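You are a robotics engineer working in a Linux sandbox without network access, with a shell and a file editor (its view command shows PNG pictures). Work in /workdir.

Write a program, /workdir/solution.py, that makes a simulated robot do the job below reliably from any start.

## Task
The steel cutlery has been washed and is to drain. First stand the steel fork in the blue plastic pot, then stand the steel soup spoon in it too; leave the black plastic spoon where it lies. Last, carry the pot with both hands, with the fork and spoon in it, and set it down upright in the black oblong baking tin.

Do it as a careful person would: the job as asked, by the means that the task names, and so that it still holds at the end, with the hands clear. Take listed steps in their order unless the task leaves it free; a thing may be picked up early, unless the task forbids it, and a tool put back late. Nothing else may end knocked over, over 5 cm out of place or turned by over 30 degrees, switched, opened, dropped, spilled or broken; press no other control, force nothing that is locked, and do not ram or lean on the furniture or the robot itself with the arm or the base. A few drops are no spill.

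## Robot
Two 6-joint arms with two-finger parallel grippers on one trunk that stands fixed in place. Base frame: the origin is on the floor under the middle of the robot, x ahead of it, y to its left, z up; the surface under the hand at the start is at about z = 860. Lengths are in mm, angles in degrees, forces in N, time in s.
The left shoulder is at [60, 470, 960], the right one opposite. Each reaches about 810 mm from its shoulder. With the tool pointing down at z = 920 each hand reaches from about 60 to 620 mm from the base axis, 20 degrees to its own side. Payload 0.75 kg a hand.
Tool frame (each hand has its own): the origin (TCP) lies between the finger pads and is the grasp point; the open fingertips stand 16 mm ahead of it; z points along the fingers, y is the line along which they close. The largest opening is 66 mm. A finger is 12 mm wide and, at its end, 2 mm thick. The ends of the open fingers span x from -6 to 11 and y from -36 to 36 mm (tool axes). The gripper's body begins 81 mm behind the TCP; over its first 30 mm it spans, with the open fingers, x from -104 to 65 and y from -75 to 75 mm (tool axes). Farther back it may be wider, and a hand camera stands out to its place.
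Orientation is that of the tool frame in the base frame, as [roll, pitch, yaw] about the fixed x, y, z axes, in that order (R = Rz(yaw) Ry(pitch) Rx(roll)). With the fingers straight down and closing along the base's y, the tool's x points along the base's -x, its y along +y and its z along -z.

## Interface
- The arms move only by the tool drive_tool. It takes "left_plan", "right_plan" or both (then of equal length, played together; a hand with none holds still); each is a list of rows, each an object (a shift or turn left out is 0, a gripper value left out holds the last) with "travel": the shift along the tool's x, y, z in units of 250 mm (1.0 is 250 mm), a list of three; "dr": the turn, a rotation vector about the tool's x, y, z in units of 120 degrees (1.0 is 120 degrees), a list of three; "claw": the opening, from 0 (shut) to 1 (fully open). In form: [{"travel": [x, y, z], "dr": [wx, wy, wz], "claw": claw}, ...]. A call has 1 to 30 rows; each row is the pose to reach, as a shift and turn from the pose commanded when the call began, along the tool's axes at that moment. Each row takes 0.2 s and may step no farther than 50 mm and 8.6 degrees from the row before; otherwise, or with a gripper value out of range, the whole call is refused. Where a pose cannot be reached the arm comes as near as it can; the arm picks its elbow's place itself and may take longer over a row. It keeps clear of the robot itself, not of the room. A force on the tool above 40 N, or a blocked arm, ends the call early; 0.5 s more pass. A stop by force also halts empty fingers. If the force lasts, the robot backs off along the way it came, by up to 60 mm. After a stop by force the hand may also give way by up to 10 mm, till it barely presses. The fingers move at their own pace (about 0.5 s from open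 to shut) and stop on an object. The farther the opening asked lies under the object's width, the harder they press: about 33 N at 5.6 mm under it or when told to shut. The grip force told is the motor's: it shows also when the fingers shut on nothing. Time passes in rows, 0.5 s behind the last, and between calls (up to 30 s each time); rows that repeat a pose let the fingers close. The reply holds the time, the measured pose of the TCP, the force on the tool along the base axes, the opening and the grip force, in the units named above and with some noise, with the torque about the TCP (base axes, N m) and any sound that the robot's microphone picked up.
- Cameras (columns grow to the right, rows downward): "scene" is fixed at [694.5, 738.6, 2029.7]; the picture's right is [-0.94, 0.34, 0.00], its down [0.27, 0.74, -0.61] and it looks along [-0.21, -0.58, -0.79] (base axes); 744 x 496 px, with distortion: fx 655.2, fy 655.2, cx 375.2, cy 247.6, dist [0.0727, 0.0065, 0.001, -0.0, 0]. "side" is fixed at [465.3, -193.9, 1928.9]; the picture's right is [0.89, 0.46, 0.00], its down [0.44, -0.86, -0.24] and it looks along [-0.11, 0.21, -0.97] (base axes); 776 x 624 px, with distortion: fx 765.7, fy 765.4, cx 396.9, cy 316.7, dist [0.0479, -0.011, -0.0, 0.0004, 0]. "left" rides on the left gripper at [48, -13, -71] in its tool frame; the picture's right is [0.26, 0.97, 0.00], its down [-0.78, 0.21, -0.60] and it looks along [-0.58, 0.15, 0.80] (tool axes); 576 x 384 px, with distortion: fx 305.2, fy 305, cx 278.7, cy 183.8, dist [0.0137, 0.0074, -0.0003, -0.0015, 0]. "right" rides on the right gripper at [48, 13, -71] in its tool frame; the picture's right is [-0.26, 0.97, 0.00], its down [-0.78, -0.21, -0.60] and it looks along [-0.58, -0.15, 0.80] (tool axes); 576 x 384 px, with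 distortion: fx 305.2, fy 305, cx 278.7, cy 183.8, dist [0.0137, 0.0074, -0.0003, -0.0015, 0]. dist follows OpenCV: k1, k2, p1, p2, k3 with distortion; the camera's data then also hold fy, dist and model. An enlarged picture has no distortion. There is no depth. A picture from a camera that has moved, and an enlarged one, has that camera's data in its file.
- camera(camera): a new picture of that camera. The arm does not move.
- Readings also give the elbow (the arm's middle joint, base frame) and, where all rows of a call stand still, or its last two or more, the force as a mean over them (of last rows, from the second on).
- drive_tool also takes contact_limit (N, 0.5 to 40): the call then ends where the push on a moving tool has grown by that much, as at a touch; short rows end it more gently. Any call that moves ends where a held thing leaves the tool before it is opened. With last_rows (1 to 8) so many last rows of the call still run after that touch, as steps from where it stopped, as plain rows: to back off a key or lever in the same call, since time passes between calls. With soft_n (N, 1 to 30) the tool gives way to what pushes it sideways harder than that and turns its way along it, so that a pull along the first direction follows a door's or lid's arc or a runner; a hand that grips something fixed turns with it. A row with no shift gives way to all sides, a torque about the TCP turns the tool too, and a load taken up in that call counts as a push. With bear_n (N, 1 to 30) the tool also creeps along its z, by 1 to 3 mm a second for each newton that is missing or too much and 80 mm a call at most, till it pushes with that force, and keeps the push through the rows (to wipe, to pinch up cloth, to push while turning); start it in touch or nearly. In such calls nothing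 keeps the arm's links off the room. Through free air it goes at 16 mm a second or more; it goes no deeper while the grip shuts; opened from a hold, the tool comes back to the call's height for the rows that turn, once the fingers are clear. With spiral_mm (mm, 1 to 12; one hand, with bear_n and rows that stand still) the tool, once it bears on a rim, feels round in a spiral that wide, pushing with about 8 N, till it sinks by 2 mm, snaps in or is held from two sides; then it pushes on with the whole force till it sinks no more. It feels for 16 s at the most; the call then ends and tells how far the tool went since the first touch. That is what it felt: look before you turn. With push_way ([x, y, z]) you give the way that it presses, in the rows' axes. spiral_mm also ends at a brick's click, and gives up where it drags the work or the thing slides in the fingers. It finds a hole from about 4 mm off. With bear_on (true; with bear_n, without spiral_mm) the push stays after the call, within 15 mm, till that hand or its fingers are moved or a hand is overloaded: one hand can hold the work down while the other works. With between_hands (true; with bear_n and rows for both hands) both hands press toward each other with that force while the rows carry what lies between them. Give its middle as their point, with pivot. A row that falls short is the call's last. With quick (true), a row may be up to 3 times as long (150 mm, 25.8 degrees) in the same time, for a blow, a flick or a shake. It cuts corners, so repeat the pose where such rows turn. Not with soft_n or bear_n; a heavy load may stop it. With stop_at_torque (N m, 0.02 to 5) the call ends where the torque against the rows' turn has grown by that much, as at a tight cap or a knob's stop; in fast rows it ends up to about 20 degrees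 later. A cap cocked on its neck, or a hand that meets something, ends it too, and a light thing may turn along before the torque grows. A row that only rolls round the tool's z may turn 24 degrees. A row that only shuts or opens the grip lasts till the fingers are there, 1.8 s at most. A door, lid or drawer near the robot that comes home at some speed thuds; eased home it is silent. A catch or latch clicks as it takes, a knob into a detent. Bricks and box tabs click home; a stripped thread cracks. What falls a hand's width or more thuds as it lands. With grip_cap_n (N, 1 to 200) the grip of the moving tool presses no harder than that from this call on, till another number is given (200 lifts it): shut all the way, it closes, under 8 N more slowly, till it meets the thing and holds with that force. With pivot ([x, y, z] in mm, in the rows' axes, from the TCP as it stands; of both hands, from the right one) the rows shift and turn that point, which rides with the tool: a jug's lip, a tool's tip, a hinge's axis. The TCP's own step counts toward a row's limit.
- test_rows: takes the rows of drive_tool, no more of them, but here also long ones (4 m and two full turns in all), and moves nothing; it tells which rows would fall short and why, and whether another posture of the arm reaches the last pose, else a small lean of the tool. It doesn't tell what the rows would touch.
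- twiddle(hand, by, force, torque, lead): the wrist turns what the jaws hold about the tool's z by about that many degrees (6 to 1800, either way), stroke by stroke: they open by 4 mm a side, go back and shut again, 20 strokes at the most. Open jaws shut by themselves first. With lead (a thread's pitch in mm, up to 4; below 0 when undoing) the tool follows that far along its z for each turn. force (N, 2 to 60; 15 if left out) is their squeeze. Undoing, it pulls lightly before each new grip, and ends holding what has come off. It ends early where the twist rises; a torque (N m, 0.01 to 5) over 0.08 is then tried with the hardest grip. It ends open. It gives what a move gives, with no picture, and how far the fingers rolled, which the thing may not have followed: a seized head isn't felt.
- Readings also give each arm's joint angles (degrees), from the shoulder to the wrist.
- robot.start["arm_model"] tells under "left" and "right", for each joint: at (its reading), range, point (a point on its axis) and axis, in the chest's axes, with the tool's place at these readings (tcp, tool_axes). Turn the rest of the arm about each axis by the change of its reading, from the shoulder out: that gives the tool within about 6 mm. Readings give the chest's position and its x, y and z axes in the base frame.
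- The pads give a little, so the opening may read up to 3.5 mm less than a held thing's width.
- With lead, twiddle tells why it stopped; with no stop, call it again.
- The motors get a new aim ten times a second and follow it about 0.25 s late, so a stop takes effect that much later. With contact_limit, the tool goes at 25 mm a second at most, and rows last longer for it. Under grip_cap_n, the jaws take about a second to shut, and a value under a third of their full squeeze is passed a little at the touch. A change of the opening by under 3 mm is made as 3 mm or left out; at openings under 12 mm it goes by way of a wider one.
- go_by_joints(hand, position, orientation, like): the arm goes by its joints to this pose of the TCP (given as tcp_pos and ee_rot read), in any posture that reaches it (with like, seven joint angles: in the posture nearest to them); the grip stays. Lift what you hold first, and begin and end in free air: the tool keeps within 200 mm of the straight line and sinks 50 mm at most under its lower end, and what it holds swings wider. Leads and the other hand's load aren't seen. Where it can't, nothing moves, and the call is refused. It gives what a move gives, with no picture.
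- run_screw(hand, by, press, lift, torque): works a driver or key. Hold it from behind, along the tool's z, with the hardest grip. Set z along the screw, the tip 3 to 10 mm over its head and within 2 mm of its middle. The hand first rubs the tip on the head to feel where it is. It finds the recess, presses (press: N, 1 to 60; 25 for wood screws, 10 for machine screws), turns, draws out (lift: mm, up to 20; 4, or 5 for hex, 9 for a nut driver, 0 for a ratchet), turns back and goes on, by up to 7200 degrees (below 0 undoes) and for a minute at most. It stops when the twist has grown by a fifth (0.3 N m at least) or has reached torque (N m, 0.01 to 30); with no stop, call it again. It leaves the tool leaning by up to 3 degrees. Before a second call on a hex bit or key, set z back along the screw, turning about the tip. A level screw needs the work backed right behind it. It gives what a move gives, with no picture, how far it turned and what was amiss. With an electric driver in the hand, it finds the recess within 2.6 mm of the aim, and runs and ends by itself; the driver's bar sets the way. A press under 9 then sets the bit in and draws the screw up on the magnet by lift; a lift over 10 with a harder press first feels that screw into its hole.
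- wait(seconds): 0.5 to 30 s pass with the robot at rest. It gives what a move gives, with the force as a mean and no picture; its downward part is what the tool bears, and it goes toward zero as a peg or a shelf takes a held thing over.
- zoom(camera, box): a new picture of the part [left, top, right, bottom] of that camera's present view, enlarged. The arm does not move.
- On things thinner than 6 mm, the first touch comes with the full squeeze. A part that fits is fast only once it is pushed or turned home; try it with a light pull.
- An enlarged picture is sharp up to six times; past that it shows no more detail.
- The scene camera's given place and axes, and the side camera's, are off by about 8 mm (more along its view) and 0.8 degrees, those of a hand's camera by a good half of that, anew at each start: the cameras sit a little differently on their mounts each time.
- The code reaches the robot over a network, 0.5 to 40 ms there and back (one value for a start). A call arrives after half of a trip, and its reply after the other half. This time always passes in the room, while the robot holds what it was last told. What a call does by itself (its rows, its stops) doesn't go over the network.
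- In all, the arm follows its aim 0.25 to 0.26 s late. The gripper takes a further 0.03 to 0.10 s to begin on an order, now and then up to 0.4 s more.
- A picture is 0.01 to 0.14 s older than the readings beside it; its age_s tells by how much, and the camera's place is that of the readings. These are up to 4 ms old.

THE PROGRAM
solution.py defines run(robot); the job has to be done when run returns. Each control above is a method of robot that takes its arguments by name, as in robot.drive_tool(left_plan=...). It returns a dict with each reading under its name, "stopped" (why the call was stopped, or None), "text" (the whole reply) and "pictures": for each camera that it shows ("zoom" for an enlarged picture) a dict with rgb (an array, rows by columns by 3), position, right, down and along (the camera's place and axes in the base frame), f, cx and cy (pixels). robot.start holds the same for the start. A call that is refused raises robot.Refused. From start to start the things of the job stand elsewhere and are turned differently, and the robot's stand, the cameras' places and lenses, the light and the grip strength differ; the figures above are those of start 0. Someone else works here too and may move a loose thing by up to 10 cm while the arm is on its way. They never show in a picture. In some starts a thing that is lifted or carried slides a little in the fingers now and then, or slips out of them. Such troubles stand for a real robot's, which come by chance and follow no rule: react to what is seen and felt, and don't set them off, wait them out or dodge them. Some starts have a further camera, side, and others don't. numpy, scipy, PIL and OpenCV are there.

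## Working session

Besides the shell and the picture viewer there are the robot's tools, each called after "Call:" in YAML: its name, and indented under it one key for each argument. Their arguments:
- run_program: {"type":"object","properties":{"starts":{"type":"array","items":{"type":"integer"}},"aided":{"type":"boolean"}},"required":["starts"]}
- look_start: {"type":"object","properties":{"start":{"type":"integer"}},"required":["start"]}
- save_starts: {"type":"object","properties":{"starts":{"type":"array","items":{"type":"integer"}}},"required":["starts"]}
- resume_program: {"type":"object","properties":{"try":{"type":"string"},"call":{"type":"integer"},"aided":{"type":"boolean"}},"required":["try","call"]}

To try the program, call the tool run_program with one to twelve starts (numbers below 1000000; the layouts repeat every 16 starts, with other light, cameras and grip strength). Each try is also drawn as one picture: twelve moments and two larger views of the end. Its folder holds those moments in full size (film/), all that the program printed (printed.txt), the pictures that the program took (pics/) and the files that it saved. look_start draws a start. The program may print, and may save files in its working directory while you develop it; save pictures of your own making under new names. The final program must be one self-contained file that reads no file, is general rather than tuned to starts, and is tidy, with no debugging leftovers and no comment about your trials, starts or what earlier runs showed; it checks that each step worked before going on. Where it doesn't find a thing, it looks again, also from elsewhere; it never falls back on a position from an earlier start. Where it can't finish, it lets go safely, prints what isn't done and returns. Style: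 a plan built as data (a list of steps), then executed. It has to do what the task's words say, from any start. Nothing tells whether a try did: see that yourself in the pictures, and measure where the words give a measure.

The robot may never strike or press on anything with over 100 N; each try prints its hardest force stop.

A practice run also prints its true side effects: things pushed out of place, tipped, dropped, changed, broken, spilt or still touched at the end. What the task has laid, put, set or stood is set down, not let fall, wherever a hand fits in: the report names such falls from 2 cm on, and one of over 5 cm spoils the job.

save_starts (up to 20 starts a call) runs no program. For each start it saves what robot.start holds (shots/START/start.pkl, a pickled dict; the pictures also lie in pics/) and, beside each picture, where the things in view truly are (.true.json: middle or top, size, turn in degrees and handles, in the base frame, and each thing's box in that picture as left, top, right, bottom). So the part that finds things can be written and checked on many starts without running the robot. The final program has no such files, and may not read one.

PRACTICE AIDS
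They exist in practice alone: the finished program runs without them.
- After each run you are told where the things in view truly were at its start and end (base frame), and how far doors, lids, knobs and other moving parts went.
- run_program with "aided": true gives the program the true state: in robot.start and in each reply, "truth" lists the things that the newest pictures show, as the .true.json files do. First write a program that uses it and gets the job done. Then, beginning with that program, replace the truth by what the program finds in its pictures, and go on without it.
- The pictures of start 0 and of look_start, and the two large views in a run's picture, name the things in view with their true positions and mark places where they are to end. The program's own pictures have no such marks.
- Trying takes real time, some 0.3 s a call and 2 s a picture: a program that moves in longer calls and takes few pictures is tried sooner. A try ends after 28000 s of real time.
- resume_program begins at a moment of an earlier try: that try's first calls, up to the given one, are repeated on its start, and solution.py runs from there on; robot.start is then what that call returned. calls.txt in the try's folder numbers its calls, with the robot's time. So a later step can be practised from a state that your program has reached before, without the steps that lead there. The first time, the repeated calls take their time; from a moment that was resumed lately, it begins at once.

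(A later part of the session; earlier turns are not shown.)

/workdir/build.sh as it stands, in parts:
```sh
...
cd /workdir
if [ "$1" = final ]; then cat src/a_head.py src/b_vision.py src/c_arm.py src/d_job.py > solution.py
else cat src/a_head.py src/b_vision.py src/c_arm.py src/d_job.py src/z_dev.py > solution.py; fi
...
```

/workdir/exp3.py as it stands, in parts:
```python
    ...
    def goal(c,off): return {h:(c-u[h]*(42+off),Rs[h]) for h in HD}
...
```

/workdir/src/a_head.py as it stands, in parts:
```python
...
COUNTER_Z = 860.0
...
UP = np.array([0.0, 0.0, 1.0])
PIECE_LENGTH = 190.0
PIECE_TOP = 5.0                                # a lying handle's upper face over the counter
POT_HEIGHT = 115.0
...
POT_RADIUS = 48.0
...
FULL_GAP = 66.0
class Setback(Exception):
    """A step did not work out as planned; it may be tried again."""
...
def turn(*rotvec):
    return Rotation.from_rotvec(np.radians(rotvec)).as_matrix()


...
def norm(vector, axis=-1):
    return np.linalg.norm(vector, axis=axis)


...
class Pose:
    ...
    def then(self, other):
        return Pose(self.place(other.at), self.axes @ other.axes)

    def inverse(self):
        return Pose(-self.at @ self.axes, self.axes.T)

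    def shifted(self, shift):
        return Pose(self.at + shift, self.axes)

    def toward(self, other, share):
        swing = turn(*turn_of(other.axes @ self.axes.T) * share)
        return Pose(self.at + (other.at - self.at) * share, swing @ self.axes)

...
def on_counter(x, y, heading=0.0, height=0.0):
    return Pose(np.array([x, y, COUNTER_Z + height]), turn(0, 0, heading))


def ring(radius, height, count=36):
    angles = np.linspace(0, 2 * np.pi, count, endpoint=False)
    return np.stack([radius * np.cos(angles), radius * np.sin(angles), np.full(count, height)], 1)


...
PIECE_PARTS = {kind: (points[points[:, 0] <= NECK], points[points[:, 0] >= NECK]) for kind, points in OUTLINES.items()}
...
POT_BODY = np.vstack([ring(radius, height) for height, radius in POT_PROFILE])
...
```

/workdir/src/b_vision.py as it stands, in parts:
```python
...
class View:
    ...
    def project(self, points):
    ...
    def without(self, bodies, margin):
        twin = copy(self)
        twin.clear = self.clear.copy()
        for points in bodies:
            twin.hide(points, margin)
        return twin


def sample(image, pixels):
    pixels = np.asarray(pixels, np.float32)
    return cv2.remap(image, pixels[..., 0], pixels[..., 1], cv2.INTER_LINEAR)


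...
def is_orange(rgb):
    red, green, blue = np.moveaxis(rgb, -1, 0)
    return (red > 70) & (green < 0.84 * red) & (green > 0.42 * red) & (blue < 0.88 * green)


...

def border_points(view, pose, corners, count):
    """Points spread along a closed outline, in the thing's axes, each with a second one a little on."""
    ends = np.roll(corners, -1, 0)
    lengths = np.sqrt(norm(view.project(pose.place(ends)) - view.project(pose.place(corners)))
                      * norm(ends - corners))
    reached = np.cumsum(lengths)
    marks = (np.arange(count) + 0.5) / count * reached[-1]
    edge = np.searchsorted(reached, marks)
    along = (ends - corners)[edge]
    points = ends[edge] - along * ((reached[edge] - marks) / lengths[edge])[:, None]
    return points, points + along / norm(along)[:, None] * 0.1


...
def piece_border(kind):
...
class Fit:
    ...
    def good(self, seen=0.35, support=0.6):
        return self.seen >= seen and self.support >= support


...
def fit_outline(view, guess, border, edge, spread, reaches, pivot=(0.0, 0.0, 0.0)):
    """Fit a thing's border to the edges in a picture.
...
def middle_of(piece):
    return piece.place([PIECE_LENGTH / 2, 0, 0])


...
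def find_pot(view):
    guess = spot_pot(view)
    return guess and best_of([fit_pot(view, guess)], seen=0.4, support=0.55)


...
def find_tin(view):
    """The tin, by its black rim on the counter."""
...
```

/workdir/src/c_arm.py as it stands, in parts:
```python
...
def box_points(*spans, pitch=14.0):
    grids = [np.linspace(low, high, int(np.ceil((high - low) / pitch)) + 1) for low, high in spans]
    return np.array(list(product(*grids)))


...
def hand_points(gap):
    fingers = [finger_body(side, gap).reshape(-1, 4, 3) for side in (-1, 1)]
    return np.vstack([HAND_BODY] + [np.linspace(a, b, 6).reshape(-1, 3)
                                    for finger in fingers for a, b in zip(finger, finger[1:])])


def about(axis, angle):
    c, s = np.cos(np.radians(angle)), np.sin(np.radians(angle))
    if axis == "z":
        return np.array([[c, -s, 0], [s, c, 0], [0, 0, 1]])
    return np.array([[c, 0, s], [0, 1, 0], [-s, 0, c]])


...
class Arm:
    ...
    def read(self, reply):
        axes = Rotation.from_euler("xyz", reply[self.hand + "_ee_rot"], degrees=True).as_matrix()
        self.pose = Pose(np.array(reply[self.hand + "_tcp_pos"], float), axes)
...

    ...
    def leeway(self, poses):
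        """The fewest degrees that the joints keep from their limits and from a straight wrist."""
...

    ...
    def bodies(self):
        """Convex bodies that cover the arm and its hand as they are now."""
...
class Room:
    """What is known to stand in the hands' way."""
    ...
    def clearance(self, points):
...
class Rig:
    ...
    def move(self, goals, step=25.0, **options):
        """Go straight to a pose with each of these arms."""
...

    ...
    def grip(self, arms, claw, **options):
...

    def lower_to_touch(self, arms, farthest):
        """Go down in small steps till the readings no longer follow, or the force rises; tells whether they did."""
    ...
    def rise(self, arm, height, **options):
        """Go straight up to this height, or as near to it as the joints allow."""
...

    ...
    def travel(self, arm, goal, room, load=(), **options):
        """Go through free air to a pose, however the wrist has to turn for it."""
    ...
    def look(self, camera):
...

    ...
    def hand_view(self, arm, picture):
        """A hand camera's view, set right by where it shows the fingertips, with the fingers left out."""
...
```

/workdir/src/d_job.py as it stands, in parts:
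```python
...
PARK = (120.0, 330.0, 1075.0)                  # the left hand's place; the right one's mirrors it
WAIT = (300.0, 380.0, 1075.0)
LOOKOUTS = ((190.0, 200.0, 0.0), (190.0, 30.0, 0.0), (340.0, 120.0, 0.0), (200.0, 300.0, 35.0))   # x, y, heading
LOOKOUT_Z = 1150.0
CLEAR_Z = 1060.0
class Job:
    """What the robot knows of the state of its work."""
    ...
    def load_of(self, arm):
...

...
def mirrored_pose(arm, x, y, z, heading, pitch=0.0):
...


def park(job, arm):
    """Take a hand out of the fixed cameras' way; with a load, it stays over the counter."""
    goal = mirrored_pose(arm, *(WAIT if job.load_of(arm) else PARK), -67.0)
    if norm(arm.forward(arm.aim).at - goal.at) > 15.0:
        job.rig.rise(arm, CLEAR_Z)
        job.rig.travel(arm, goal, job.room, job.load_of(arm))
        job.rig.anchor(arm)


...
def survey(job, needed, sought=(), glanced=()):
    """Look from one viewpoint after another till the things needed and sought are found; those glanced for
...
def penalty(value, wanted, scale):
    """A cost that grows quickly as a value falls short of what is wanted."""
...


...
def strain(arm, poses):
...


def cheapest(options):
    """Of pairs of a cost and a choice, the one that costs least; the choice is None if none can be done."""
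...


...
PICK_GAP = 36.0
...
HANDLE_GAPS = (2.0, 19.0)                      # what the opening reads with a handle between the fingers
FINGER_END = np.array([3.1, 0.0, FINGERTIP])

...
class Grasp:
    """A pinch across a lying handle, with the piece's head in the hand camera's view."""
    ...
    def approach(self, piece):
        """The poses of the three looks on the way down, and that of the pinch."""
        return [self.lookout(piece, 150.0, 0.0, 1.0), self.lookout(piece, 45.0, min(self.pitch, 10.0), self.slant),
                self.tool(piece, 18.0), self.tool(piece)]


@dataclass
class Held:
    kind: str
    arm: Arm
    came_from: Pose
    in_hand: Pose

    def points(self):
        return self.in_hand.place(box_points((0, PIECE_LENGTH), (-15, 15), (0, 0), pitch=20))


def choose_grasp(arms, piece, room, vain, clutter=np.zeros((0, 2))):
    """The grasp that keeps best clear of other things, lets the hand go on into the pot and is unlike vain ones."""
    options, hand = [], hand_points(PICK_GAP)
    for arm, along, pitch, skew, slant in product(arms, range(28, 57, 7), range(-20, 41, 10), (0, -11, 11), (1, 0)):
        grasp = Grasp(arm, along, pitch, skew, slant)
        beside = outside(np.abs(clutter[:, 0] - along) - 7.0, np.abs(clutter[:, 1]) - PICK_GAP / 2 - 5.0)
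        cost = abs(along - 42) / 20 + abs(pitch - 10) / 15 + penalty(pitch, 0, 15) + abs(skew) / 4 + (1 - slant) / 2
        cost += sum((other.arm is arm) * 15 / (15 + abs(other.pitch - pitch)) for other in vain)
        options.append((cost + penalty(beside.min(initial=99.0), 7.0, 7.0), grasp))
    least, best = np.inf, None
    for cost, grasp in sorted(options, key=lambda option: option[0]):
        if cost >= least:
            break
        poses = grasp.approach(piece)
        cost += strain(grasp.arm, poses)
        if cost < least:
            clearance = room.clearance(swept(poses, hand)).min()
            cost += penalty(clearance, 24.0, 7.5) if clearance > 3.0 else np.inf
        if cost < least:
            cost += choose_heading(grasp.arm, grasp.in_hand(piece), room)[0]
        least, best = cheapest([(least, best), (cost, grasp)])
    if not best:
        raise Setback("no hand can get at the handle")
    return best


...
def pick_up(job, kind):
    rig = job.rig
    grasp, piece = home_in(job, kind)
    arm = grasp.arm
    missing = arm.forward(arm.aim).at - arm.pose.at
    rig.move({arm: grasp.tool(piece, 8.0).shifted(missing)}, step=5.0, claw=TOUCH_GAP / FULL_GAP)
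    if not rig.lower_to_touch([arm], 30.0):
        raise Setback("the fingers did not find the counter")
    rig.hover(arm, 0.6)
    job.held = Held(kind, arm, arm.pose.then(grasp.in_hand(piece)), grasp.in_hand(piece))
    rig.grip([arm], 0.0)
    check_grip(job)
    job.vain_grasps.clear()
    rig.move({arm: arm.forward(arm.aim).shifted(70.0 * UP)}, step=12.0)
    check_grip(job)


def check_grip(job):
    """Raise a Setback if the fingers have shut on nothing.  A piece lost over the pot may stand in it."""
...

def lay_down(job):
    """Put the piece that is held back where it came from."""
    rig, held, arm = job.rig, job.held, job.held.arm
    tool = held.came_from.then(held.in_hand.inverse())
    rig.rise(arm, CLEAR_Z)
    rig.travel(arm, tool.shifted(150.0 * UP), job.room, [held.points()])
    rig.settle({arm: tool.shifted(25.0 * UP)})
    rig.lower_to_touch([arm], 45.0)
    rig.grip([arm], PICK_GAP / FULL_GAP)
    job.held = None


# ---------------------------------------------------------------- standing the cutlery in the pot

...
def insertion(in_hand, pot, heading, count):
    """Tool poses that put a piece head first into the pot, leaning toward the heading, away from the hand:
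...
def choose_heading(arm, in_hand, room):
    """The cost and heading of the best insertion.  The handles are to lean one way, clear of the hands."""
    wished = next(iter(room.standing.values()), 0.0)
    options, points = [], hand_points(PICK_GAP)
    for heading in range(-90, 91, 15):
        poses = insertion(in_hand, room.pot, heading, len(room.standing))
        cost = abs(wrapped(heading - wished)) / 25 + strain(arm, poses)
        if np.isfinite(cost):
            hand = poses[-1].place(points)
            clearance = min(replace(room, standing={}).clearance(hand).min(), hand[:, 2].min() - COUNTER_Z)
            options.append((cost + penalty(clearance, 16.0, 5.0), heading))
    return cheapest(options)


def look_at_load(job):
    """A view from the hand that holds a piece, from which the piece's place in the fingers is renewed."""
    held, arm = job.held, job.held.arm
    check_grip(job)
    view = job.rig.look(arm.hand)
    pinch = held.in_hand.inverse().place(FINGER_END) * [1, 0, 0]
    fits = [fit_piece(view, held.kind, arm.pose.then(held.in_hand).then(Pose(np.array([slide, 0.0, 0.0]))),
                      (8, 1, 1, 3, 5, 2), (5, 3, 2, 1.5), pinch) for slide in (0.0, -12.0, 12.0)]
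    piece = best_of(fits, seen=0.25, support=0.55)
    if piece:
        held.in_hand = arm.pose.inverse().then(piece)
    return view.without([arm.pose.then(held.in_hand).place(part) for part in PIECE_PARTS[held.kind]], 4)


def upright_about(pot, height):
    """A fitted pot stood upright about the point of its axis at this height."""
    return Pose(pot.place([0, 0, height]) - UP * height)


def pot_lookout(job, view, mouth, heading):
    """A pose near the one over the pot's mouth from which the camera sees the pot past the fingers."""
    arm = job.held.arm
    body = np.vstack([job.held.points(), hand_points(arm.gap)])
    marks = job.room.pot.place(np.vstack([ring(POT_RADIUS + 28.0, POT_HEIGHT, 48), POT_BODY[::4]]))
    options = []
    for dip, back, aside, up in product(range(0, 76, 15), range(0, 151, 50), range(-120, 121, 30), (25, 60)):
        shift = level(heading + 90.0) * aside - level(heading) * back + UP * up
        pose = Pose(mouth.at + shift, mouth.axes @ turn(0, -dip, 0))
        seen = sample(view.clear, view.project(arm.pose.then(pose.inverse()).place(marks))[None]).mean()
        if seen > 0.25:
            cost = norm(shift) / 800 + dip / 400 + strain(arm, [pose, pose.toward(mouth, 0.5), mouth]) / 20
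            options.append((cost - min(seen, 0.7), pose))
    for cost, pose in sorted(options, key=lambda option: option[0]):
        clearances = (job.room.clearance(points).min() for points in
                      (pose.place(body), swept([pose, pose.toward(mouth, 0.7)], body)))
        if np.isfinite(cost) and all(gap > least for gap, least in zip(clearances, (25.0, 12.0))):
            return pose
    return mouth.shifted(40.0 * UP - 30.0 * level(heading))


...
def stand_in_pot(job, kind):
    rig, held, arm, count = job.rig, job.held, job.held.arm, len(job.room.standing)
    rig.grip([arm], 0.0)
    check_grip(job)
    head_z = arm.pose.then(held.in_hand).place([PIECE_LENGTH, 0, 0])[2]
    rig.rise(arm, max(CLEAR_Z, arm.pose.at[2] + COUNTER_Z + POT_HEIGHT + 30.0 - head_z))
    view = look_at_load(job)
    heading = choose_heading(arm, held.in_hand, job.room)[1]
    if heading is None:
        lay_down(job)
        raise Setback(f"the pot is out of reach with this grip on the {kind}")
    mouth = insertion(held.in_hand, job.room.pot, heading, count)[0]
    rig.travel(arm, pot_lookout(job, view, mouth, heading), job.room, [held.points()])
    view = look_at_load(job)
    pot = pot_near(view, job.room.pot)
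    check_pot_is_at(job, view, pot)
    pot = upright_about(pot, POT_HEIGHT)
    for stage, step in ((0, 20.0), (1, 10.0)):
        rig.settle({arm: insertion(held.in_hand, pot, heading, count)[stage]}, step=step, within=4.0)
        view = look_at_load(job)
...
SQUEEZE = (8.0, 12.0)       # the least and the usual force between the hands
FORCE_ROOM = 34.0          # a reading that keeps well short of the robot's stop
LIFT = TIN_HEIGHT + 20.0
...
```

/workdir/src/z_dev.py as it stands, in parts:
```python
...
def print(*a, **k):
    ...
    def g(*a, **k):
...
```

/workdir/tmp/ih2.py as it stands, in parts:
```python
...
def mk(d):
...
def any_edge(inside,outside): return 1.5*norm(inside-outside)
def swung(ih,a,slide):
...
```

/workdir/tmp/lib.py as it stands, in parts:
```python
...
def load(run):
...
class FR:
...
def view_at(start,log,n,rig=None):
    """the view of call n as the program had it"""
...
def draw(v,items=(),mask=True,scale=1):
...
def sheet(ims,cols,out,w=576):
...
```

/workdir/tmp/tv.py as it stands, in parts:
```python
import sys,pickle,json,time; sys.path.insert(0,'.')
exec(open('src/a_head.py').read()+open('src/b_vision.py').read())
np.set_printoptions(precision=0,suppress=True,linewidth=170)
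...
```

```bash
cd /workdir && cp -r src src_015 && python3 - <<'E'
import re
p='src/d_job.py'; s=open(p).read()
def rep(a,b,n=1):
    global s
    assert s.count(a)>=1,a
    s=s.replace(a,b) if n==0 else s.replace(a,b,n)
rep('''WAIT = (300.0, 380.0, 1075.0)
''','''WAIT = (310.0, 340.0, 1130.0)                  # with a piece of cutlery in it
''')
rep('''        job.rig.rise(arm, CLEAR_Z)
        job.rig.travel(arm, goal, job.room, job.load_of(arm))''','''        job.rig.rise(arm, goal.at[2] - 15.0)
        job.rig.travel(arm, goal, job.room, job.load_of(arm))''')
rep('''                self.tool(piece, 18.0), self.tool(piece)]

''','''                self.tool(piece, 18.0), self.tool(piece)]

    def arc(self, piece):
        """Poses that come down round a piece's tip to just over the pinch, drawing the tip along a little."""
        radius, angles = PIECE_LENGTH - self.along, np.radians(range(75, -1, -15))
        arc = [self.tool(piece, 20.0 + radius * np.sin(angle), 1.2 * radius * (np.cos(angle) - 1)) for angle in angles]
        return [arc[0].shifted(70.0 * UP), *arc]

''')
rep('''    came_from: Pose
    in_hand: Pose

    def points(self):
        return self.in_hand.place(box_points((0, PIECE_LENGTH), (-15, 15), (0, 0), pitch=20))
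''','''    in_hand: Pose
    swung: bool = False  # so far that its place in the fingers is not known

    @property
    def pinch(self):
        return self.in_hand.inverse().place(FINGER_END) * [1, 0, 0]

    def moved(self, swing, slide=0.0):
        """Its place in the hand if its head sinks by this angle and it slides on so far."""
        return self.in_hand.then(Pose(self.pinch, turn(0, swing, 0))).then(Pose([slide, 0, 0] - self.pinch))

    def points(self):
        points = box_points((0, PIECE_LENGTH), (-15, 15), (0, 0), pitch=20)
        return np.vstack([self.moved(swing).place(points) for swing in ((0, 35, 70, 105) if self.swung else (0,))])
''')
rep('''    """The grasp that keeps best clear of other things, lets the hand go on into the pot and is unlike vain ones."""
    options, hand = [], hand_points(PICK_GAP)
    for arm, along, pitch, skew, slant in product(arms, range(28, 57, 7), range(-20, 41, 10), (0, -11, 11), (1, 0)):
''','''    """The grasp that keeps best clear of other things and is unlike vain ones.  Unless there is none such,
    it lets the hand go on into the pot."""
    options, hand = [], hand_points(PICK_GAP)
    for arm, along, pitch, skew, slant in product(arms, PINCHES, range(-30, 41, 10), (0, -11, 11), (1, 0)):
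''')
rep('''        options.append((cost + penalty(beside.min(initial=99.0), 7.0, 7.0), grasp))''',
'''        options.append((cost + penalty(beside.min(initial=99.0), 7.0, 7.0) + DETOUR * (along > 60), grasp))''')
rep('''        if cost < least:
            cost += choose_heading(grasp.arm, grasp.in_hand(piece), room)[0]
''','''        if cost < least and grasp.along <= 60:
            cost += min(choose_heading(grasp.arm, grasp.in_hand(piece), room)[0], DETOUR)
''')
rep('''FINGER_END = np.array''','''PINCHES = (28, 35, 42, 49, 56, 80, 100, 118)   # from the end of the handle; the pot's depth allows up to 60
DETOUR = 16.0                                  # the cost of laying a piece down elsewhere first
FINGER_END = np.array''')
rep('''Held(kind, arm, arm.pose.then(grasp.in_hand(piece)), grasp.in_hand(piece))''','''Held(kind, arm, grasp.in_hand(piece))''')
a=s.index('def lay_down(job):'); b=s.index('# ---------------------------------------------------------------- standing the cutlery')
s=s[:a]+'''def choose_rest(job):
    """The way down to the barest place on the counter that the hand with the piece reaches with ease."""
    held, view = job.held, job.rig.wide["scene"]
    bare = (is_orange(view.rgb) * view.clear).astype(np.float32)
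    patch = np.vstack([box_points((-margin, PIECE_LENGTH + margin), (-margin, margin), (0, 0), pitch=margin / 5)
                       for margin in (30.0, 60.0)])
    places = [on_counter(x, y, heading, PIECE_TOP)
              for x, y, heading in product(range(240, 481, 30), range(-330, 331, 30), range(-120, 121, 20))]
    costs = 60.0 * (1 - sample(bare, view.project([place.place(patch) for place in places])).mean(1))
    grasp, body = Grasp(held.arm, held.pinch[0], 40.0), np.vstack([hand_points(PICK_GAP), held.points()])
    least, best = np.inf, None
    for cost, place in sorted(zip(costs, places), key=lambda option: option[0]):
        if cost >= least:
            break
        poses = grasp.arc(place)
        cost += strain(held.arm, poses)
        if cost < least:
            cost += penalty(job.room.clearance(np.vstack([pose.place(body) for pose in poses])).min(), 50.0, 12.0)
        least, best = cheapest([(least, best), (cost, poses)])
    if not best:
        raise Setback(f"there is no place for the {held.kind}")
    return best


def lay_down(job):
    """Lay the piece that is held on the counter.  Coming down in an arc folds it back if it has swung."""
    rig, held, arm = job.rig, job.held, job.held.arm
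    survey(job, ("pot",))
    check_grip(job)
    above, *arc = choose_rest(job)
    rig.travel(arm, above, job.room, [held.points()])
    for pose in arc:
        rig.move({arm: pose}, step=12.0, hold=0)
    rig.lower_to_touch([arm], 45.0)
    rig.grip([arm], PICK_GAP / FULL_GAP)
    job.held = None


'''+s[b:]
a=s.index('def look_at_load(job):'); b=s.index('def upright_about(')
s=s[:a]+'''def find_load(view, held):
    """The held piece's place in the hand, as near to the last known one as the view allows; or None."""
    def doubt(fit):
        return norm(middle_of(fit.pose) - middle_of(held.arm.pose.then(held.in_hand))) / 120.0 - fit.support

    fits = [fit_outline(view, held.arm.pose.then(held.moved(swing, slide)), piece_border(held.kind), any_edge,
                        (6, 0.5, 1, 2, 4, 0.8), (4, 2.5, 1.5), held.pinch)
            for swing, slide in product((0, -7, 7, 14), (0, -10, 10))]
    fit = min((fit for fit in fits if fit.good(0.25, 0.58)), key=doubt, default=None)
    return fit and held.arm.pose.inverse().then(fit.pose)


def look_at_load(job):
    """A view from the hand that holds a piece, from which the piece's place in the fingers is renewed."""
    held, arm = job.held, job.held.arm
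    check_grip(job)
    view = job.rig.look(arm.hand)
    in_hand = find_load(view, held)
    if not in_hand:
        held.swung = True
        raise Setback(f"the {held.kind} has swung in the fingers")
    held.in_hand = in_hand
    return view.without([arm.pose.then(held.in_hand).place(part) for part in PIECE_PARTS[held.kind]], 4)


'''+s[b:]
rep('''            cost = norm(shift) / 800 + dip / 400 + strain(arm, [pose, pose.toward(mouth, 0.5), mouth]) / 20
''','''            cost = norm(shift) / 800 + dip / 400 + strain(arm, [pose, pose.toward(mouth, 0.5), mouth]) / 20
            cost += penalty(middle_of(pose.then(job.held.in_hand))[0], FRONT_X, 90.0)
''')
rep('''SEATS = ''','''FRONT_X = 280.0                                # a piece is held beyond this, so as to be over the counter
SEATS = ''')
rep('''    head_z = arm.pose.then(held.in_hand).place([PIECE_LENGTH, 0, 0])[2]
    rig.rise(arm, max(CLEAR_Z, arm.pose.at[2] + COUNTER_Z + POT_HEIGHT + 30.0 - head_z))
    view = look_at_load(job)
    heading = choose_heading(arm, held.in_hand, job.room)[1]
    if heading is None:
        lay_down(job)
        raise Setback(f"the pot is out of reach with this grip on the {kind}")
''','''    head_z = arm.pose.then(held.in_hand).place([PIECE_LENGTH, 0, 0])[2]
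    rig.rise(arm, max(CLEAR_Z, arm.pose.at[2] + COUNTER_Z + POT_HEIGHT + 30.0 - head_z))
    view = None if held.swung else look_at_load(job)
    heading = choose_heading(arm, held.in_hand, job.room)[1]
    if held.swung or heading is None:
        lay_down(job)
        raise Setback(f"this grip on the {kind} will not do")
''')
rep('''            options.append((cost + penalty(clearance, 16.0, 5.0), heading))''','''            options.append((cost + penalty(clearance, 16.0, 5.0) if clearance > 4.0 else np.inf, heading))''')
rep('FORCE_ROOM = 34.0 ','FORCE_ROOM = 31.0 ')
open(p,'w').write(s)
p='src/b_vision.py'; s=open(p).read()
rep('''def border_points(''','''def any_edge(inside, outside):
    return 1.5 * norm(inside - outside)


def border_points(''')
open(p,'w').write(s)
E
cat > tmp/tp3.py <<'E'
import sys; sys.path.insert(0,'/workdir/tmp')
from lib import *
def truths(s):
    t={}
    for c in ['scene','side','left','right']:
        for th in json.load(open(f'shots/{s}/pics/000_{c}.true.json'))['things']: t[th['name']]=th
    return t
ims=[]
for s in range(16):
    r=FR(pickle.load(open(f'shots/{s}/start.pkl','rb'))); t=truths(s); job=Job(r); rig=job.rig
    room=job.room=Room(on_counter(*t['cutlery pot']['centre'][:2]),on_counter(*t['pie tin']['centre'][:2],t['pie tin']['yaw']))
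    o=f'{s:2d} '
    for k,n in (('fork','fork'),('spoon','soup spoon')):
        piece=on_counter(*t[n]['centre'][:2],t[n]['yaw'],5).then(Pose(np.array([-95.,0,0])))
        t0=time.time(); g=choose_grasp(rig.arms.values(),piece,room,[]); ih=g.in_hand(piece); arm=g.arm
        c,h=choose_heading(g.arm,ih,room)
        o+=f'| {g.arm.hand[0]} s{g.along} a{g.pitch:3d} H{h} c{c:.1f} {time.time()-t0:.1f}s '
        job.held=Held(k,arm,ih); arm.gap=11.5; ins=insertion(ih,room.pot,h,len(room.standing))
        v=rig.hand_view(arm,r.start['pictures'][arm.hand]).without([arm.pose.then(ih).place(part) for part in PIECE_PARTS[k]],4)
        L=pot_lookout(job,v,ins[0],h)
        marks=room.pot.place(np.vstack([ring(POT_RADIUS + 28.0, POT_HEIGHT, 48), POT_BODY[::4]]))
        seen=sample(v.clear,v.project(arm.pose.then(L.inverse()).place(marks))[None]).mean()
        o+=f'L{middle_of(L.then(ih))} seen {seen:.2f} wait {arm.leeway([mirrored_pose(arm,*WAIT,-67.)]):.0f}'
        room.standing[k]=h; arm.gap=66
    print(o)
E
python3 tmp/tp3.py
cat > tmp/ih5.py <<'E'
import sys,re; sys.path.insert(0,'/workdir/tmp')
from ih2 import *
import lib
class A: pass
last=None
for d in data:
    v,tool,ih=mk(d); key=(d['run'],d['kind'],d['g'])
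    if key!=last:
        arm=A(); held=Held(d['kind'],arm,ih); print(); print(*key,end=' '); last=key
    arm.pose=tool; r=find_load(v,held)
    if r: held.in_hand=r
    tip=ih.inverse().then(held.in_hand).place([190,0,0])-[190,0,0]
    print(f"[{d['n']}]",f"{tip[0]:.0f},{tip[1]:.0f},{tip[2]:.0f}" if r else 'NONE',f"({d['true']:.0f})" if d['true'] is not None else '',end=' ')
E
python3 tmp/ih5.py
```

```text
 0 | l s42 a 10 H0 c0.0 0.0s L[ 258.8  177.  1131.1] seen 0.74 wait 24| r s42 a  0 H45 c1.9 0.2s L[ 291.4  -66.  1121.4] seen 0.41 wait 24
 1 | l s49 a  0 H0 c0.0 0.2s L[ 310.5  220.  1136.5] seen 0.83 wait 24| l s42 a 20 H0 c0.0 0.3s L[ 277.1  220.  1122.3] seen 0.76 wait 24
 2 | l s42 a 10 H0 c0.0 0.0s L[ 312.8  170.  1131.1] seen 0.58 wait 24| r s42 a  0 H45 c1.8 0.2s L[ 383.4   15.  1146.3] seen 0.29 wait 24
 3 | l s42 a-10 H-15 c1.8 0.4s L[ 268.7   96.1 1139.5] seen 0.54 wait 24| r s42 a  0 H0 c0.6 0.5s L[ 319.6 -127.  1149.7] seen 0.33 wait 24
 4 | l s42 a 10 H-15 c0.7 0.1s L[ 277.7  145.2 1131.1] seen 0.70 wait 24| r s42 a 10 H30 c1.8 0.2s L[ 290.  -176.7 1121.7] seen 0.77 wait 24
 5 | l s28 a 40 H0 c0.0 0.5s L[ 252.6  252.  1127.7] seen 0.74 wait 24| r s49 a  0 H60 c3.5 0.6s L[ 281.2  100.1 1146.3] seen 0.27 wait 24
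 6 | l s42 a  0 H0 c0.0 0.0s L[ 276.1  170.  1130.5] seen 0.84 wait 24| r s42 a  0 H45 c2.0 0.3s L[ 306.4  -73.  1121.4] seen 0.49 wait 24
 7 | l s28 a 20 H-15 c0.7 0.4s L[ 277.7  194.4 1126.1] seen 0.71 wait 24| r s42 a  0 H30 c2.1 0.3s L[ 288.4 -125.9 1121.4] seen 0.57 wait 24
 8 | l s42 a  0 H0 c0.0 0.1s L[ 277.1  170.  1130.5] seen 0.84 wait 24| r s42 a  0 H45 c2.0 0.3s L[ 265.   -30.6 1121.4] seen 0.59 wait 24
 9 | l s42 a 10 H0 c0.0 0.0s L[ 273.8  223.  1131.1] seen 0.73 wait 24| r s42 a-10 H45 c3.4 0.6s L[ 428.2   16.9 1149.4] seen 0.31 wait 24
10 | l s42 a 10 H0 c0.0 0.0s L[ 272.8  249.  1131.1] seen 0.69 wait 24| r s42 a-10 H45 c5.9 0.9s L[ 363.5  -63.3 1129.4] seen 0.88 wait 24
11 | l s42 a 10 H0 c0.0 0.0s L[ 253.8  219.  1142.8] seen 0.83 wait 24| r s42 a  0 H45 c2.1 0.3s L[ 258.1  -87.6 1121.4] seen 0.64 wait 24
12 | l s42 a 10 H0 c0.0 0.0s L[ 278.5  117.  1122. ] seen 0.73 wait 24| l s42 a 10 H0 c0.0 0.0s L[ 285.5  117.  1121.7] seen 0.70 wait 24
13 | l s42 a 10 H0 c0.0 0.0s L[ 289.8  170.  1131.1] seen 0.83 wait 24| r s42 a  0 H30 c1.5 0.2s L[ 280.2 -130.6 1130.9] seen 0.70 wait 24
14 | l s42 a 10 H0 c0.0 0.0s L[ 390.2  140.  1148.3] seen 0.40 wait 24| r s42 a  0 H30 c1.6 0.2s L[ 301.4 -125.9 1121.4] seen 0.67 wait 24
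15 | l s42 a  0 H-30 c1.3 0.2s L[ 306.6  136.4 1130.5] seen 0.68 wait 24| l s42 a  0 H-45 c0.7 0.2s L[ 305.4   75.  1121.4] seen 0.42 wait 24

011_start1 fork ('left', 42, -10) [50] -2,-0,-2 (1) [54] -3,-1,-19 (6) [56] -4,-1,-18 (7) [58] -4,-1,-18 (8) [72] -4,-1,-15 (7) 
011_start1 spoon ('right', 42, -10) [155] -0,-2,5 (3) [159] -2,1,-6 (2) [161] -2,0,-5 (1) [163] -3,1,-4 (2) [170] -2,0,2 (0) 
011_start3 fork ('left', 42, 0) [47] -2,1,6 (1) [51] -3,-2,-0 (-4) [53] -3,-0,-4 (-4) [55] -3,-1,-2 (-4) [61] -3,-1,-2 (-4) 
011_start3 spoon ('right', 42, 0) [108] 2,-0,8 (1) [111] 3,0,7 (-5) [113] 6,0,6 (-4) [119] 3,0,2 (3) [121] -1,0,-2 (-1) [123] 5,1,-4 (-1) [125] 2,0,-4 (-1) [131] 2,1,-3 (2) [133] 1,0,-2 (-1) [139] 0,1,-6 (3) [141] -5,0,-8 (2) [147] -6,2,-8 (4) [149] -11,1,-13 (4) [155] -13,2,-18 (8) [157] -20,1,-35 (13) [159] -20,2,-35 (13) [161] -19,1,-36 (13) 
011_start4 fork ('left', 42, 10) [34] -2,1,1 (1) [37] -3,-5,0 (5) [39] -4,-6,4 (6) [41] -5,-2,-8 (6) [54] -1,-1,-11 (5) 
011_start6 fork ('left', 42, 10) [42] -0,0,-7 (4) [45] -6,-1,-24 (9) [47] -5,1,-30 (9) [49] -7,0,-26 (9) [67] -5,-0,-23 (8) 
011_start7 fork ('left', 35, 30) [35] -1,2,1 (1) [37] -6,8,-18 (-0) [39] -3,10,-18 (-1) [41] -6,15,-29 (-0) [58] -1,10,-15 (-1) 
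011_start7 spoon ('right', 42, 0) [104] 0,-0,14 (1) [107] 2,-0,12 (-7) [109] 3,0,14 (-6) [111] 2,-0,15 (-6) [117] -1,-1,14 (-5) 
011_start8 fork ('left', 42, 0) [35] 2,-1,-4 (0) [37] 1,-1,-4 (-1) [39] 2,-1,-11 (3) [41] -2,0,-11 (3) [60] -3,2,-17 (2) 
011_start8 spoon ('right', 42, -10) [109] -2,-6,-8 (1) [112] -3,-1,15 (-3) [119] -3,-0,5 (-2) [122] -4,-0,1 (2) [128] -5,2,-5 (-7) [131] -5,0,-22 (11) [133] -8,0,-20 (10) [135] -8,1,-21 (11) [149] -4,-0,-9 (6) 
011_start9 fork ('left', 42, 10) [169] 2,0,-4 (180) [171] -0,0,-3 (124) [173] 1,2,-6 (34) [175] 2,2,-6 (32) [187] 2,0,-3 (35) 
011_start9 spoon ('right', 42, -10) [237] -0,2,-4 (3) [241] -7,0,-25 (12) [244] -2,2,-26 (12) [246] -1,-1,-29 (12) [260] 8,-2,-26 (9) 
012_start3 fork ('left', 42, -10) [39] -2,1,7 (2) [43] -3,-0,10 (-8) [45] -4,-1,3 (-6) [48] -4,-1,1 (-7) [65] -5,0,0 (-5) 
012_start3 spoon ('right', 56, 0) [145] 1,1,-2 (3) [148] -6,1,-22 (8) [150] -10,2,-19 (8) [152] -9,1,-20 (8) [170] -7,1,-2 (-1) 
012_start3 spoon ('left', 42, 10) [222] -9,-1,-7 (60) [225] -9,-2,-7 (-6) [228] -10,-2,-7 (-6) [231] -10,-1,-7 (-6) [247] -10,-2,2 (-9) 
012_start4 fork ('left', 42, 10) [34] -2,0,0 (1) [37] -3,-0,-0 (1) [39] -12,-1,3 (1) [41] -10,-1,2 (2) [60] -15,2,-7 (2) 
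012_start4 spoon ('right', 42, 10) [104] -1,1,8 (1) [107] -3,1,8 (-4) [109] -6,1,5 (-2) [111] -4,1,4 (-2) [125] -15,1,26 (-7) 
012_start5 fork ('left', 28, 40) [34] -5,1,18 (1) [37] -7,4,4 (-1) [39] 4,8,-3 (-2) [41] 4,9,-3 (-2) [57] 5,8,2 (-4) 
012_start5 spoon ('right', 42, -10) [105] 1,-1,6 (1) [107] -1,-2,6 (-2) [109] 0,-1,7 (-1) [111] -0,-2,5 (-1) [127] -4,-1,12 (-1) 
012_start7 fork ('left', 35, 30) [36] -1,3,2 (1) [38] -1,3,-1 (-2) [40] -0,5,-2 (-2) [42] -2,7,-8 (-1) [56] -0,4,1 (-2) 
012_start7 spoon ('right', 42, 0) [101] -1,1,15 (1) [104] -0,0,14 (-8) [106] -0,1,13 (-8) [108] -2,2,17 (-7) [115] -3,1,16 (7) [118] -2,0,15 (-8) [120] -2,1,16 (-7) [122] -4,1,15 (-6) [142] -1,1,15 (-6) 
015_start10 fork ('left', 42, 10) [35] 2,2,1 (1) [37] 0,1,2 (1) [39] 2,2,-2 (0) [41] 2,1,-1 (0) [55] 3,0,3 (-2) 
015_start10 spoon ('right', 42, -10) [102] -2,-1,7 (1) [104] -2,-1,-1 (-1) [106] -2,1,1 (-1) [108] -2,-0,-3 (0) [132] -2,-3,3 (-5) 
015_start11 fork ('left', 42, 10) [37] -0,-0,13 (1) [40] -0,1,12 (-6) [42] -1,2,-3 (-2) [44] -4,2,-2 (-1) [64] -4,1,-0 (-1) 
015_start11 spoon ('right', 42, 0) [109] 0,-0,0 (1) [111] -1,-0,0 (1) [113] 9,-2,-18 (4) [115] 9,-3,-22 (5) [127] 8,-4,-19 (4) 
015_start12 fork ('left', 42, 10) [38] -4,2,-20 (6) [40] -4,2,-19 (6) [42] -4,2,-20 (6) [44] -7,2,-19 (6) [60] -6,2,-18 (5) 
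015_start12 spoon ('left', 42, 10) [107] 1,1,4 (1) [109] 2,2,2 (-1) [111] 3,2,2 (-1) [113] 3,2,2 (-1) [132] 1,0,19 (-7) 
015_start13 fork ('left', 42, 10) [38] -2,-2,6 (1) [41] -4,-1,6 (-2) [43] -5,-1,2 (-5) [45] -5,1,-1 (-4) [50] -5,0,9 (-8) 
015_start13 spoon ('right', 42, 0) [98] 2,-2,2 (1) [102] 1,-1,2 (-1) [104] 2,-1,2 (-1) [106] 1,-1,2 (-1) [124] 1,-1,6 (-0) 
015_start3 fork ('left', 42, -10) [38] -2,2,8 (1) [42] NONE (88) [44] NONE (84) [46] NONE (85) [64] NONE (85) 
015_start6 fork ('left', 42, 10) [82] -1,0,-5 (178) [85] 2,-1,-11 (92) [88] 4,1,-14 (33) [90] 3,0,-14 (33) [107] -3,-1,-6 (36) 
015_start6 spoon ('right', 42, 0) [153] 2,-1,5 (1) [156] -0,1,-8 (3) [159] -5,1,-6 (3) [161] -4,0,-7 (3) [182] -2,1,2 (-1) 
```

```bash
cd /workdir && python3 - <<'E'
p='src/d_job.py'; s=open(p).read()
a='''        """Its place in the hand if its head sinks by this angle and it slides on so far."""
        return self.in_hand.then(Pose(self.pinch, turn(0, swing, 0))).then(Pose([slide, 0, 0] - self.pinch))
'''
b='''        """Its place in the hand, square between the pads, if its head sinks by this angle and it slides on so far."""
        x, _, z = self.in_hand.axes[:, 0]
        axes = about("y", np.degrees(np.arctan2(-z, x)) + swing)
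        return Pose(self.in_hand.place(self.pinch) * [1, 0, 1] + axes @ ([slide, 0, 0] - self.pinch), axes)
'''
assert a in s; open(p,'w').write(s.replace(a,b))
E
python3 tmp/ih5.py | grep -E 'start7|start5|start3 spoon|start4 '
cat > tmp/tp4.py <<'E'
import sys; sys.path.insert(0,'/workdir/tmp')
from lib import *
ims=[]
for run,n in (('015_start3',7),('015_start6',7),('015_start10',7),('015_start11',7),('015_start12',7),('015_start13',7),('012_start4',7),('012_start5',7),('012_start7',7),('011_start1',7),('011_start8',7),('011_start9',7)):
    start,log=load(run); n=next(i for i,x in enumerate(log) if x and x[0]=='camera' and x[1]['camera']=='scene')
    v,rig=view_at(start,log,n); job=Job(FR(start)); job.rig=rig; v=v.without([b for a in rig.arms.values() for b in a.bodies()],6); rig.wide['scene']=v
    pot=find_pot(v); job.room=Room(pot,find_tin(v.without([pot.place(POT_BODY)],2))); items=[]
    for arm,col in zip(rig.arms.values(),((0,255,0),(0,0,255))):
        job.held=Held('fork',arm,Grasp(arm,42,10).in_hand(on_counter(0,0)),True); t0=time.time()
        poses=choose_rest(job); piece=poses[-1].shifted(-20*UP).then(Grasp(arm,42,40).in_hand(on_counter(0,0)))
        g=choose_grasp(rig.arms.values(),piece,job.room,[])
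        print(run,arm.hand,piece.at,round(piece.heading),f'strain {strain(arm,poses):.1f}',job.room.clearance(np.vstack([p.place(np.vstack([hand_points(36),job.held.points()])) for p in poses])).min().round(),f'{time.time()-t0:.1f}s',g.arm.hand,g.along,g.pitch)
        items.append((piece.place(np.linspace([0,0,0],[190,0,0],30)),col)); items.append((piece.place(ring(10,0)+[180,0,0]),col))
    ims.append(draw(v,items,mask=False))
sheet(ims,3,'tmp/a.png',640)
E
python3 tmp/tp4.py
```

```text
011_start3 spoon ('right', 42, 0) [108] 2,-0,8 (1) [111] 3,0,7 (-5) [113] 6,0,6 (-4) [119] 3,0,2 (3) [121] -1,0,-2 (-1) [123] 4,1,-4 (-1) [125] 0,1,-3 (-1) [131] 1,1,-2 (2) [133] 0,0,-2 (-1) [139] -1,1,-6 (3) [141] -6,0,-8 (2) [147] -7,2,-7 (4) [149] -10,1,-14 (4) [155] -14,2,-17 (8) [157] -23,2,-33 (13) [159] -22,2,-33 (13) [161] -22,2,-33 (13) 
011_start4 fork ('left', 42, 10) [34] -2,1,1 (1) [37] -5,-5,1 (5) [39] -10,-1,-10 (6) [41] -10,-1,-8 (6) [54] -8,3,-20 (5) 
011_start7 fork ('left', 35, 30) [35] -1,2,1 (1) [37] -2,2,-5 (-0) [39] -0,4,-1 (-1) [41] -1,3,-2 (-0) [58] -1,5,-5 (-1) 
011_start7 spoon ('right', 42, 0) [104] 0,-0,14 (1) [107] -0,-0,13 (-7) [109] -1,-1,12 (-6) [111] -2,-0,13 (-6) [117] -2,-1,14 (-5) 
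012_start3 spoon ('right', 56, 0) [145] 1,1,-2 (3) [148] -5,1,-23 (8) [150] -5,1,-23 (8) [152] -8,1,-21 (8) [170] -5,0,-4 (-1) 
012_start3 spoon ('left', 42, 10) [222] -9,-1,-7 (60) [225] -9,-2,-6 (-6) [228] -9,-2,-6 (-6) [231] -10,-1,-7 (-6) [247] -10,-1,1 (-9) 
012_start4 fork ('left', 42, 10) [34] -2,0,0 (1) [37] -3,-0,-0 (1) [39] -11,-1,2 (1) [41] -18,-1,9 (2) [60] -21,2,-6 (2) 
012_start4 spoon ('right', 42, 10) [104] -1,1,8 (1) [107] -3,1,8 (-4) [109] -6,1,5 (-2) [111] -4,1,4 (-2) [125] -14,0,26 (-7) 
012_start5 fork ('left', 28, 40) [34] -5,1,18 (1) [37] -4,-1,15 (-1) [39] 6,6,1 (-2) [41] -8,5,28 (-2) [57] 5,5,8 (-4) 
012_start5 spoon ('right', 42, -10) [105] 1,-1,6 (1) [107] -1,-2,7 (-2) [109] 1,-1,6 (-1) [111] -0,-2,4 (-1) [127] 2,-2,5 (-1) 
012_start7 fork ('left', 35, 30) [36] -1,3,2 (1) [38] -1,3,-1 (-2) [40] -0,5,-3 (-2) [42] -1,6,-8 (-1) [56] -0,4,2 (-2) 
012_start7 spoon ('right', 42, 0) [101] -1,1,15 (1) [104] -1,0,13 (-8) [106] -2,1,14 (-8) [108] -3,2,18 (-7) [115] -3,1,15 (7) [118] -0,0,13 (-8) [120] 0,1,14 (-7) [122] -2,0,13 (-6) [142] 3,0,12 (-6) 
015_start3 left [420. 270. 865.] -80 strain 0.2 53.0 0.4s left 42 10
015_start3 right [ 330. -330.  865.] -80 strain 0.0 157.0 0.2s right 42 10
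015_start6 left [450. 300. 865.] 100 strain 0.0 112.0 0.3s left 42 10
015_start6 right [ 270. -330.  865.] 0 strain 0.0 132.0 0.3s right 42 0
015_start10 left [240. 180. 865.] -80 strain 0.0 45.0 0.4s left 42 10
015_start10 right [ 300. -330.  865.] -80 strain 0.0 200.0 0.9s right 35 -10
015_start11 left [450. 330. 865.] -100 strain 0.0 56.0 0.3s left 42 10
015_start11 right [ 300. -330.  865.] -80 strain 0.0 200.0 0.4s right 42 0
015_start12 left [270. 330. 865.] 80 strain 0.0 54.0 0.4s left 42 10
015_start12 right [ 300. -330.  865.] -80 strain 0.0 200.0 1.0s right 42 10
015_start13 left [390. 240. 865.] 60 strain 0.0 59.0 0.3s left 42 10
015_start13 right [ 300. -330.  865.] -80 strain 0.0 200.0 0.3s right 42 10
012_start4 left [240. 150. 865.] 0 strain 0.0 42.0 0.3s left 42 10
012_start4 right [ 270. -330.  865.] -80 strain 0.0 125.0 0.2s right 42 10
012_start5 left [390. 240. 865.] -100 strain 0.0 45.0 0.4s left 42 10
012_start5 right [ 270. -330.  865.] -80 strain 0.0 184.0 0.4s right 42 0
012_start7 left [360. 330. 865.] 60 strain 0.0 50.0 0.3s left 42 10
012_start7 right [ 270. -330.  865.] -80 strain 0.0 200.0 0.3s right 42 10
011_start1 left [420. 330. 865.] 0 strain 0.0 75.0 0.3s left 42 10
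011_start1 right [ 270. -330.  865.] 0 strain 0.0 200.0 0.6s right 49 0
011_start8 left [270. 330. 865.] 80 strain 0.0 148.0 0.3s left 42 10
011_start8 right [ 300. -330.  865.] -80 strain 0.0 200.0 0.3s right 42 0
011_start9 left [240. 150. 865.] -80 strain 0.0 41.0 0.4s left 42 20
011_start9 right [ 270. -330.  865.] 0 strain 0.0 200.0 0.6s right 49 0
```

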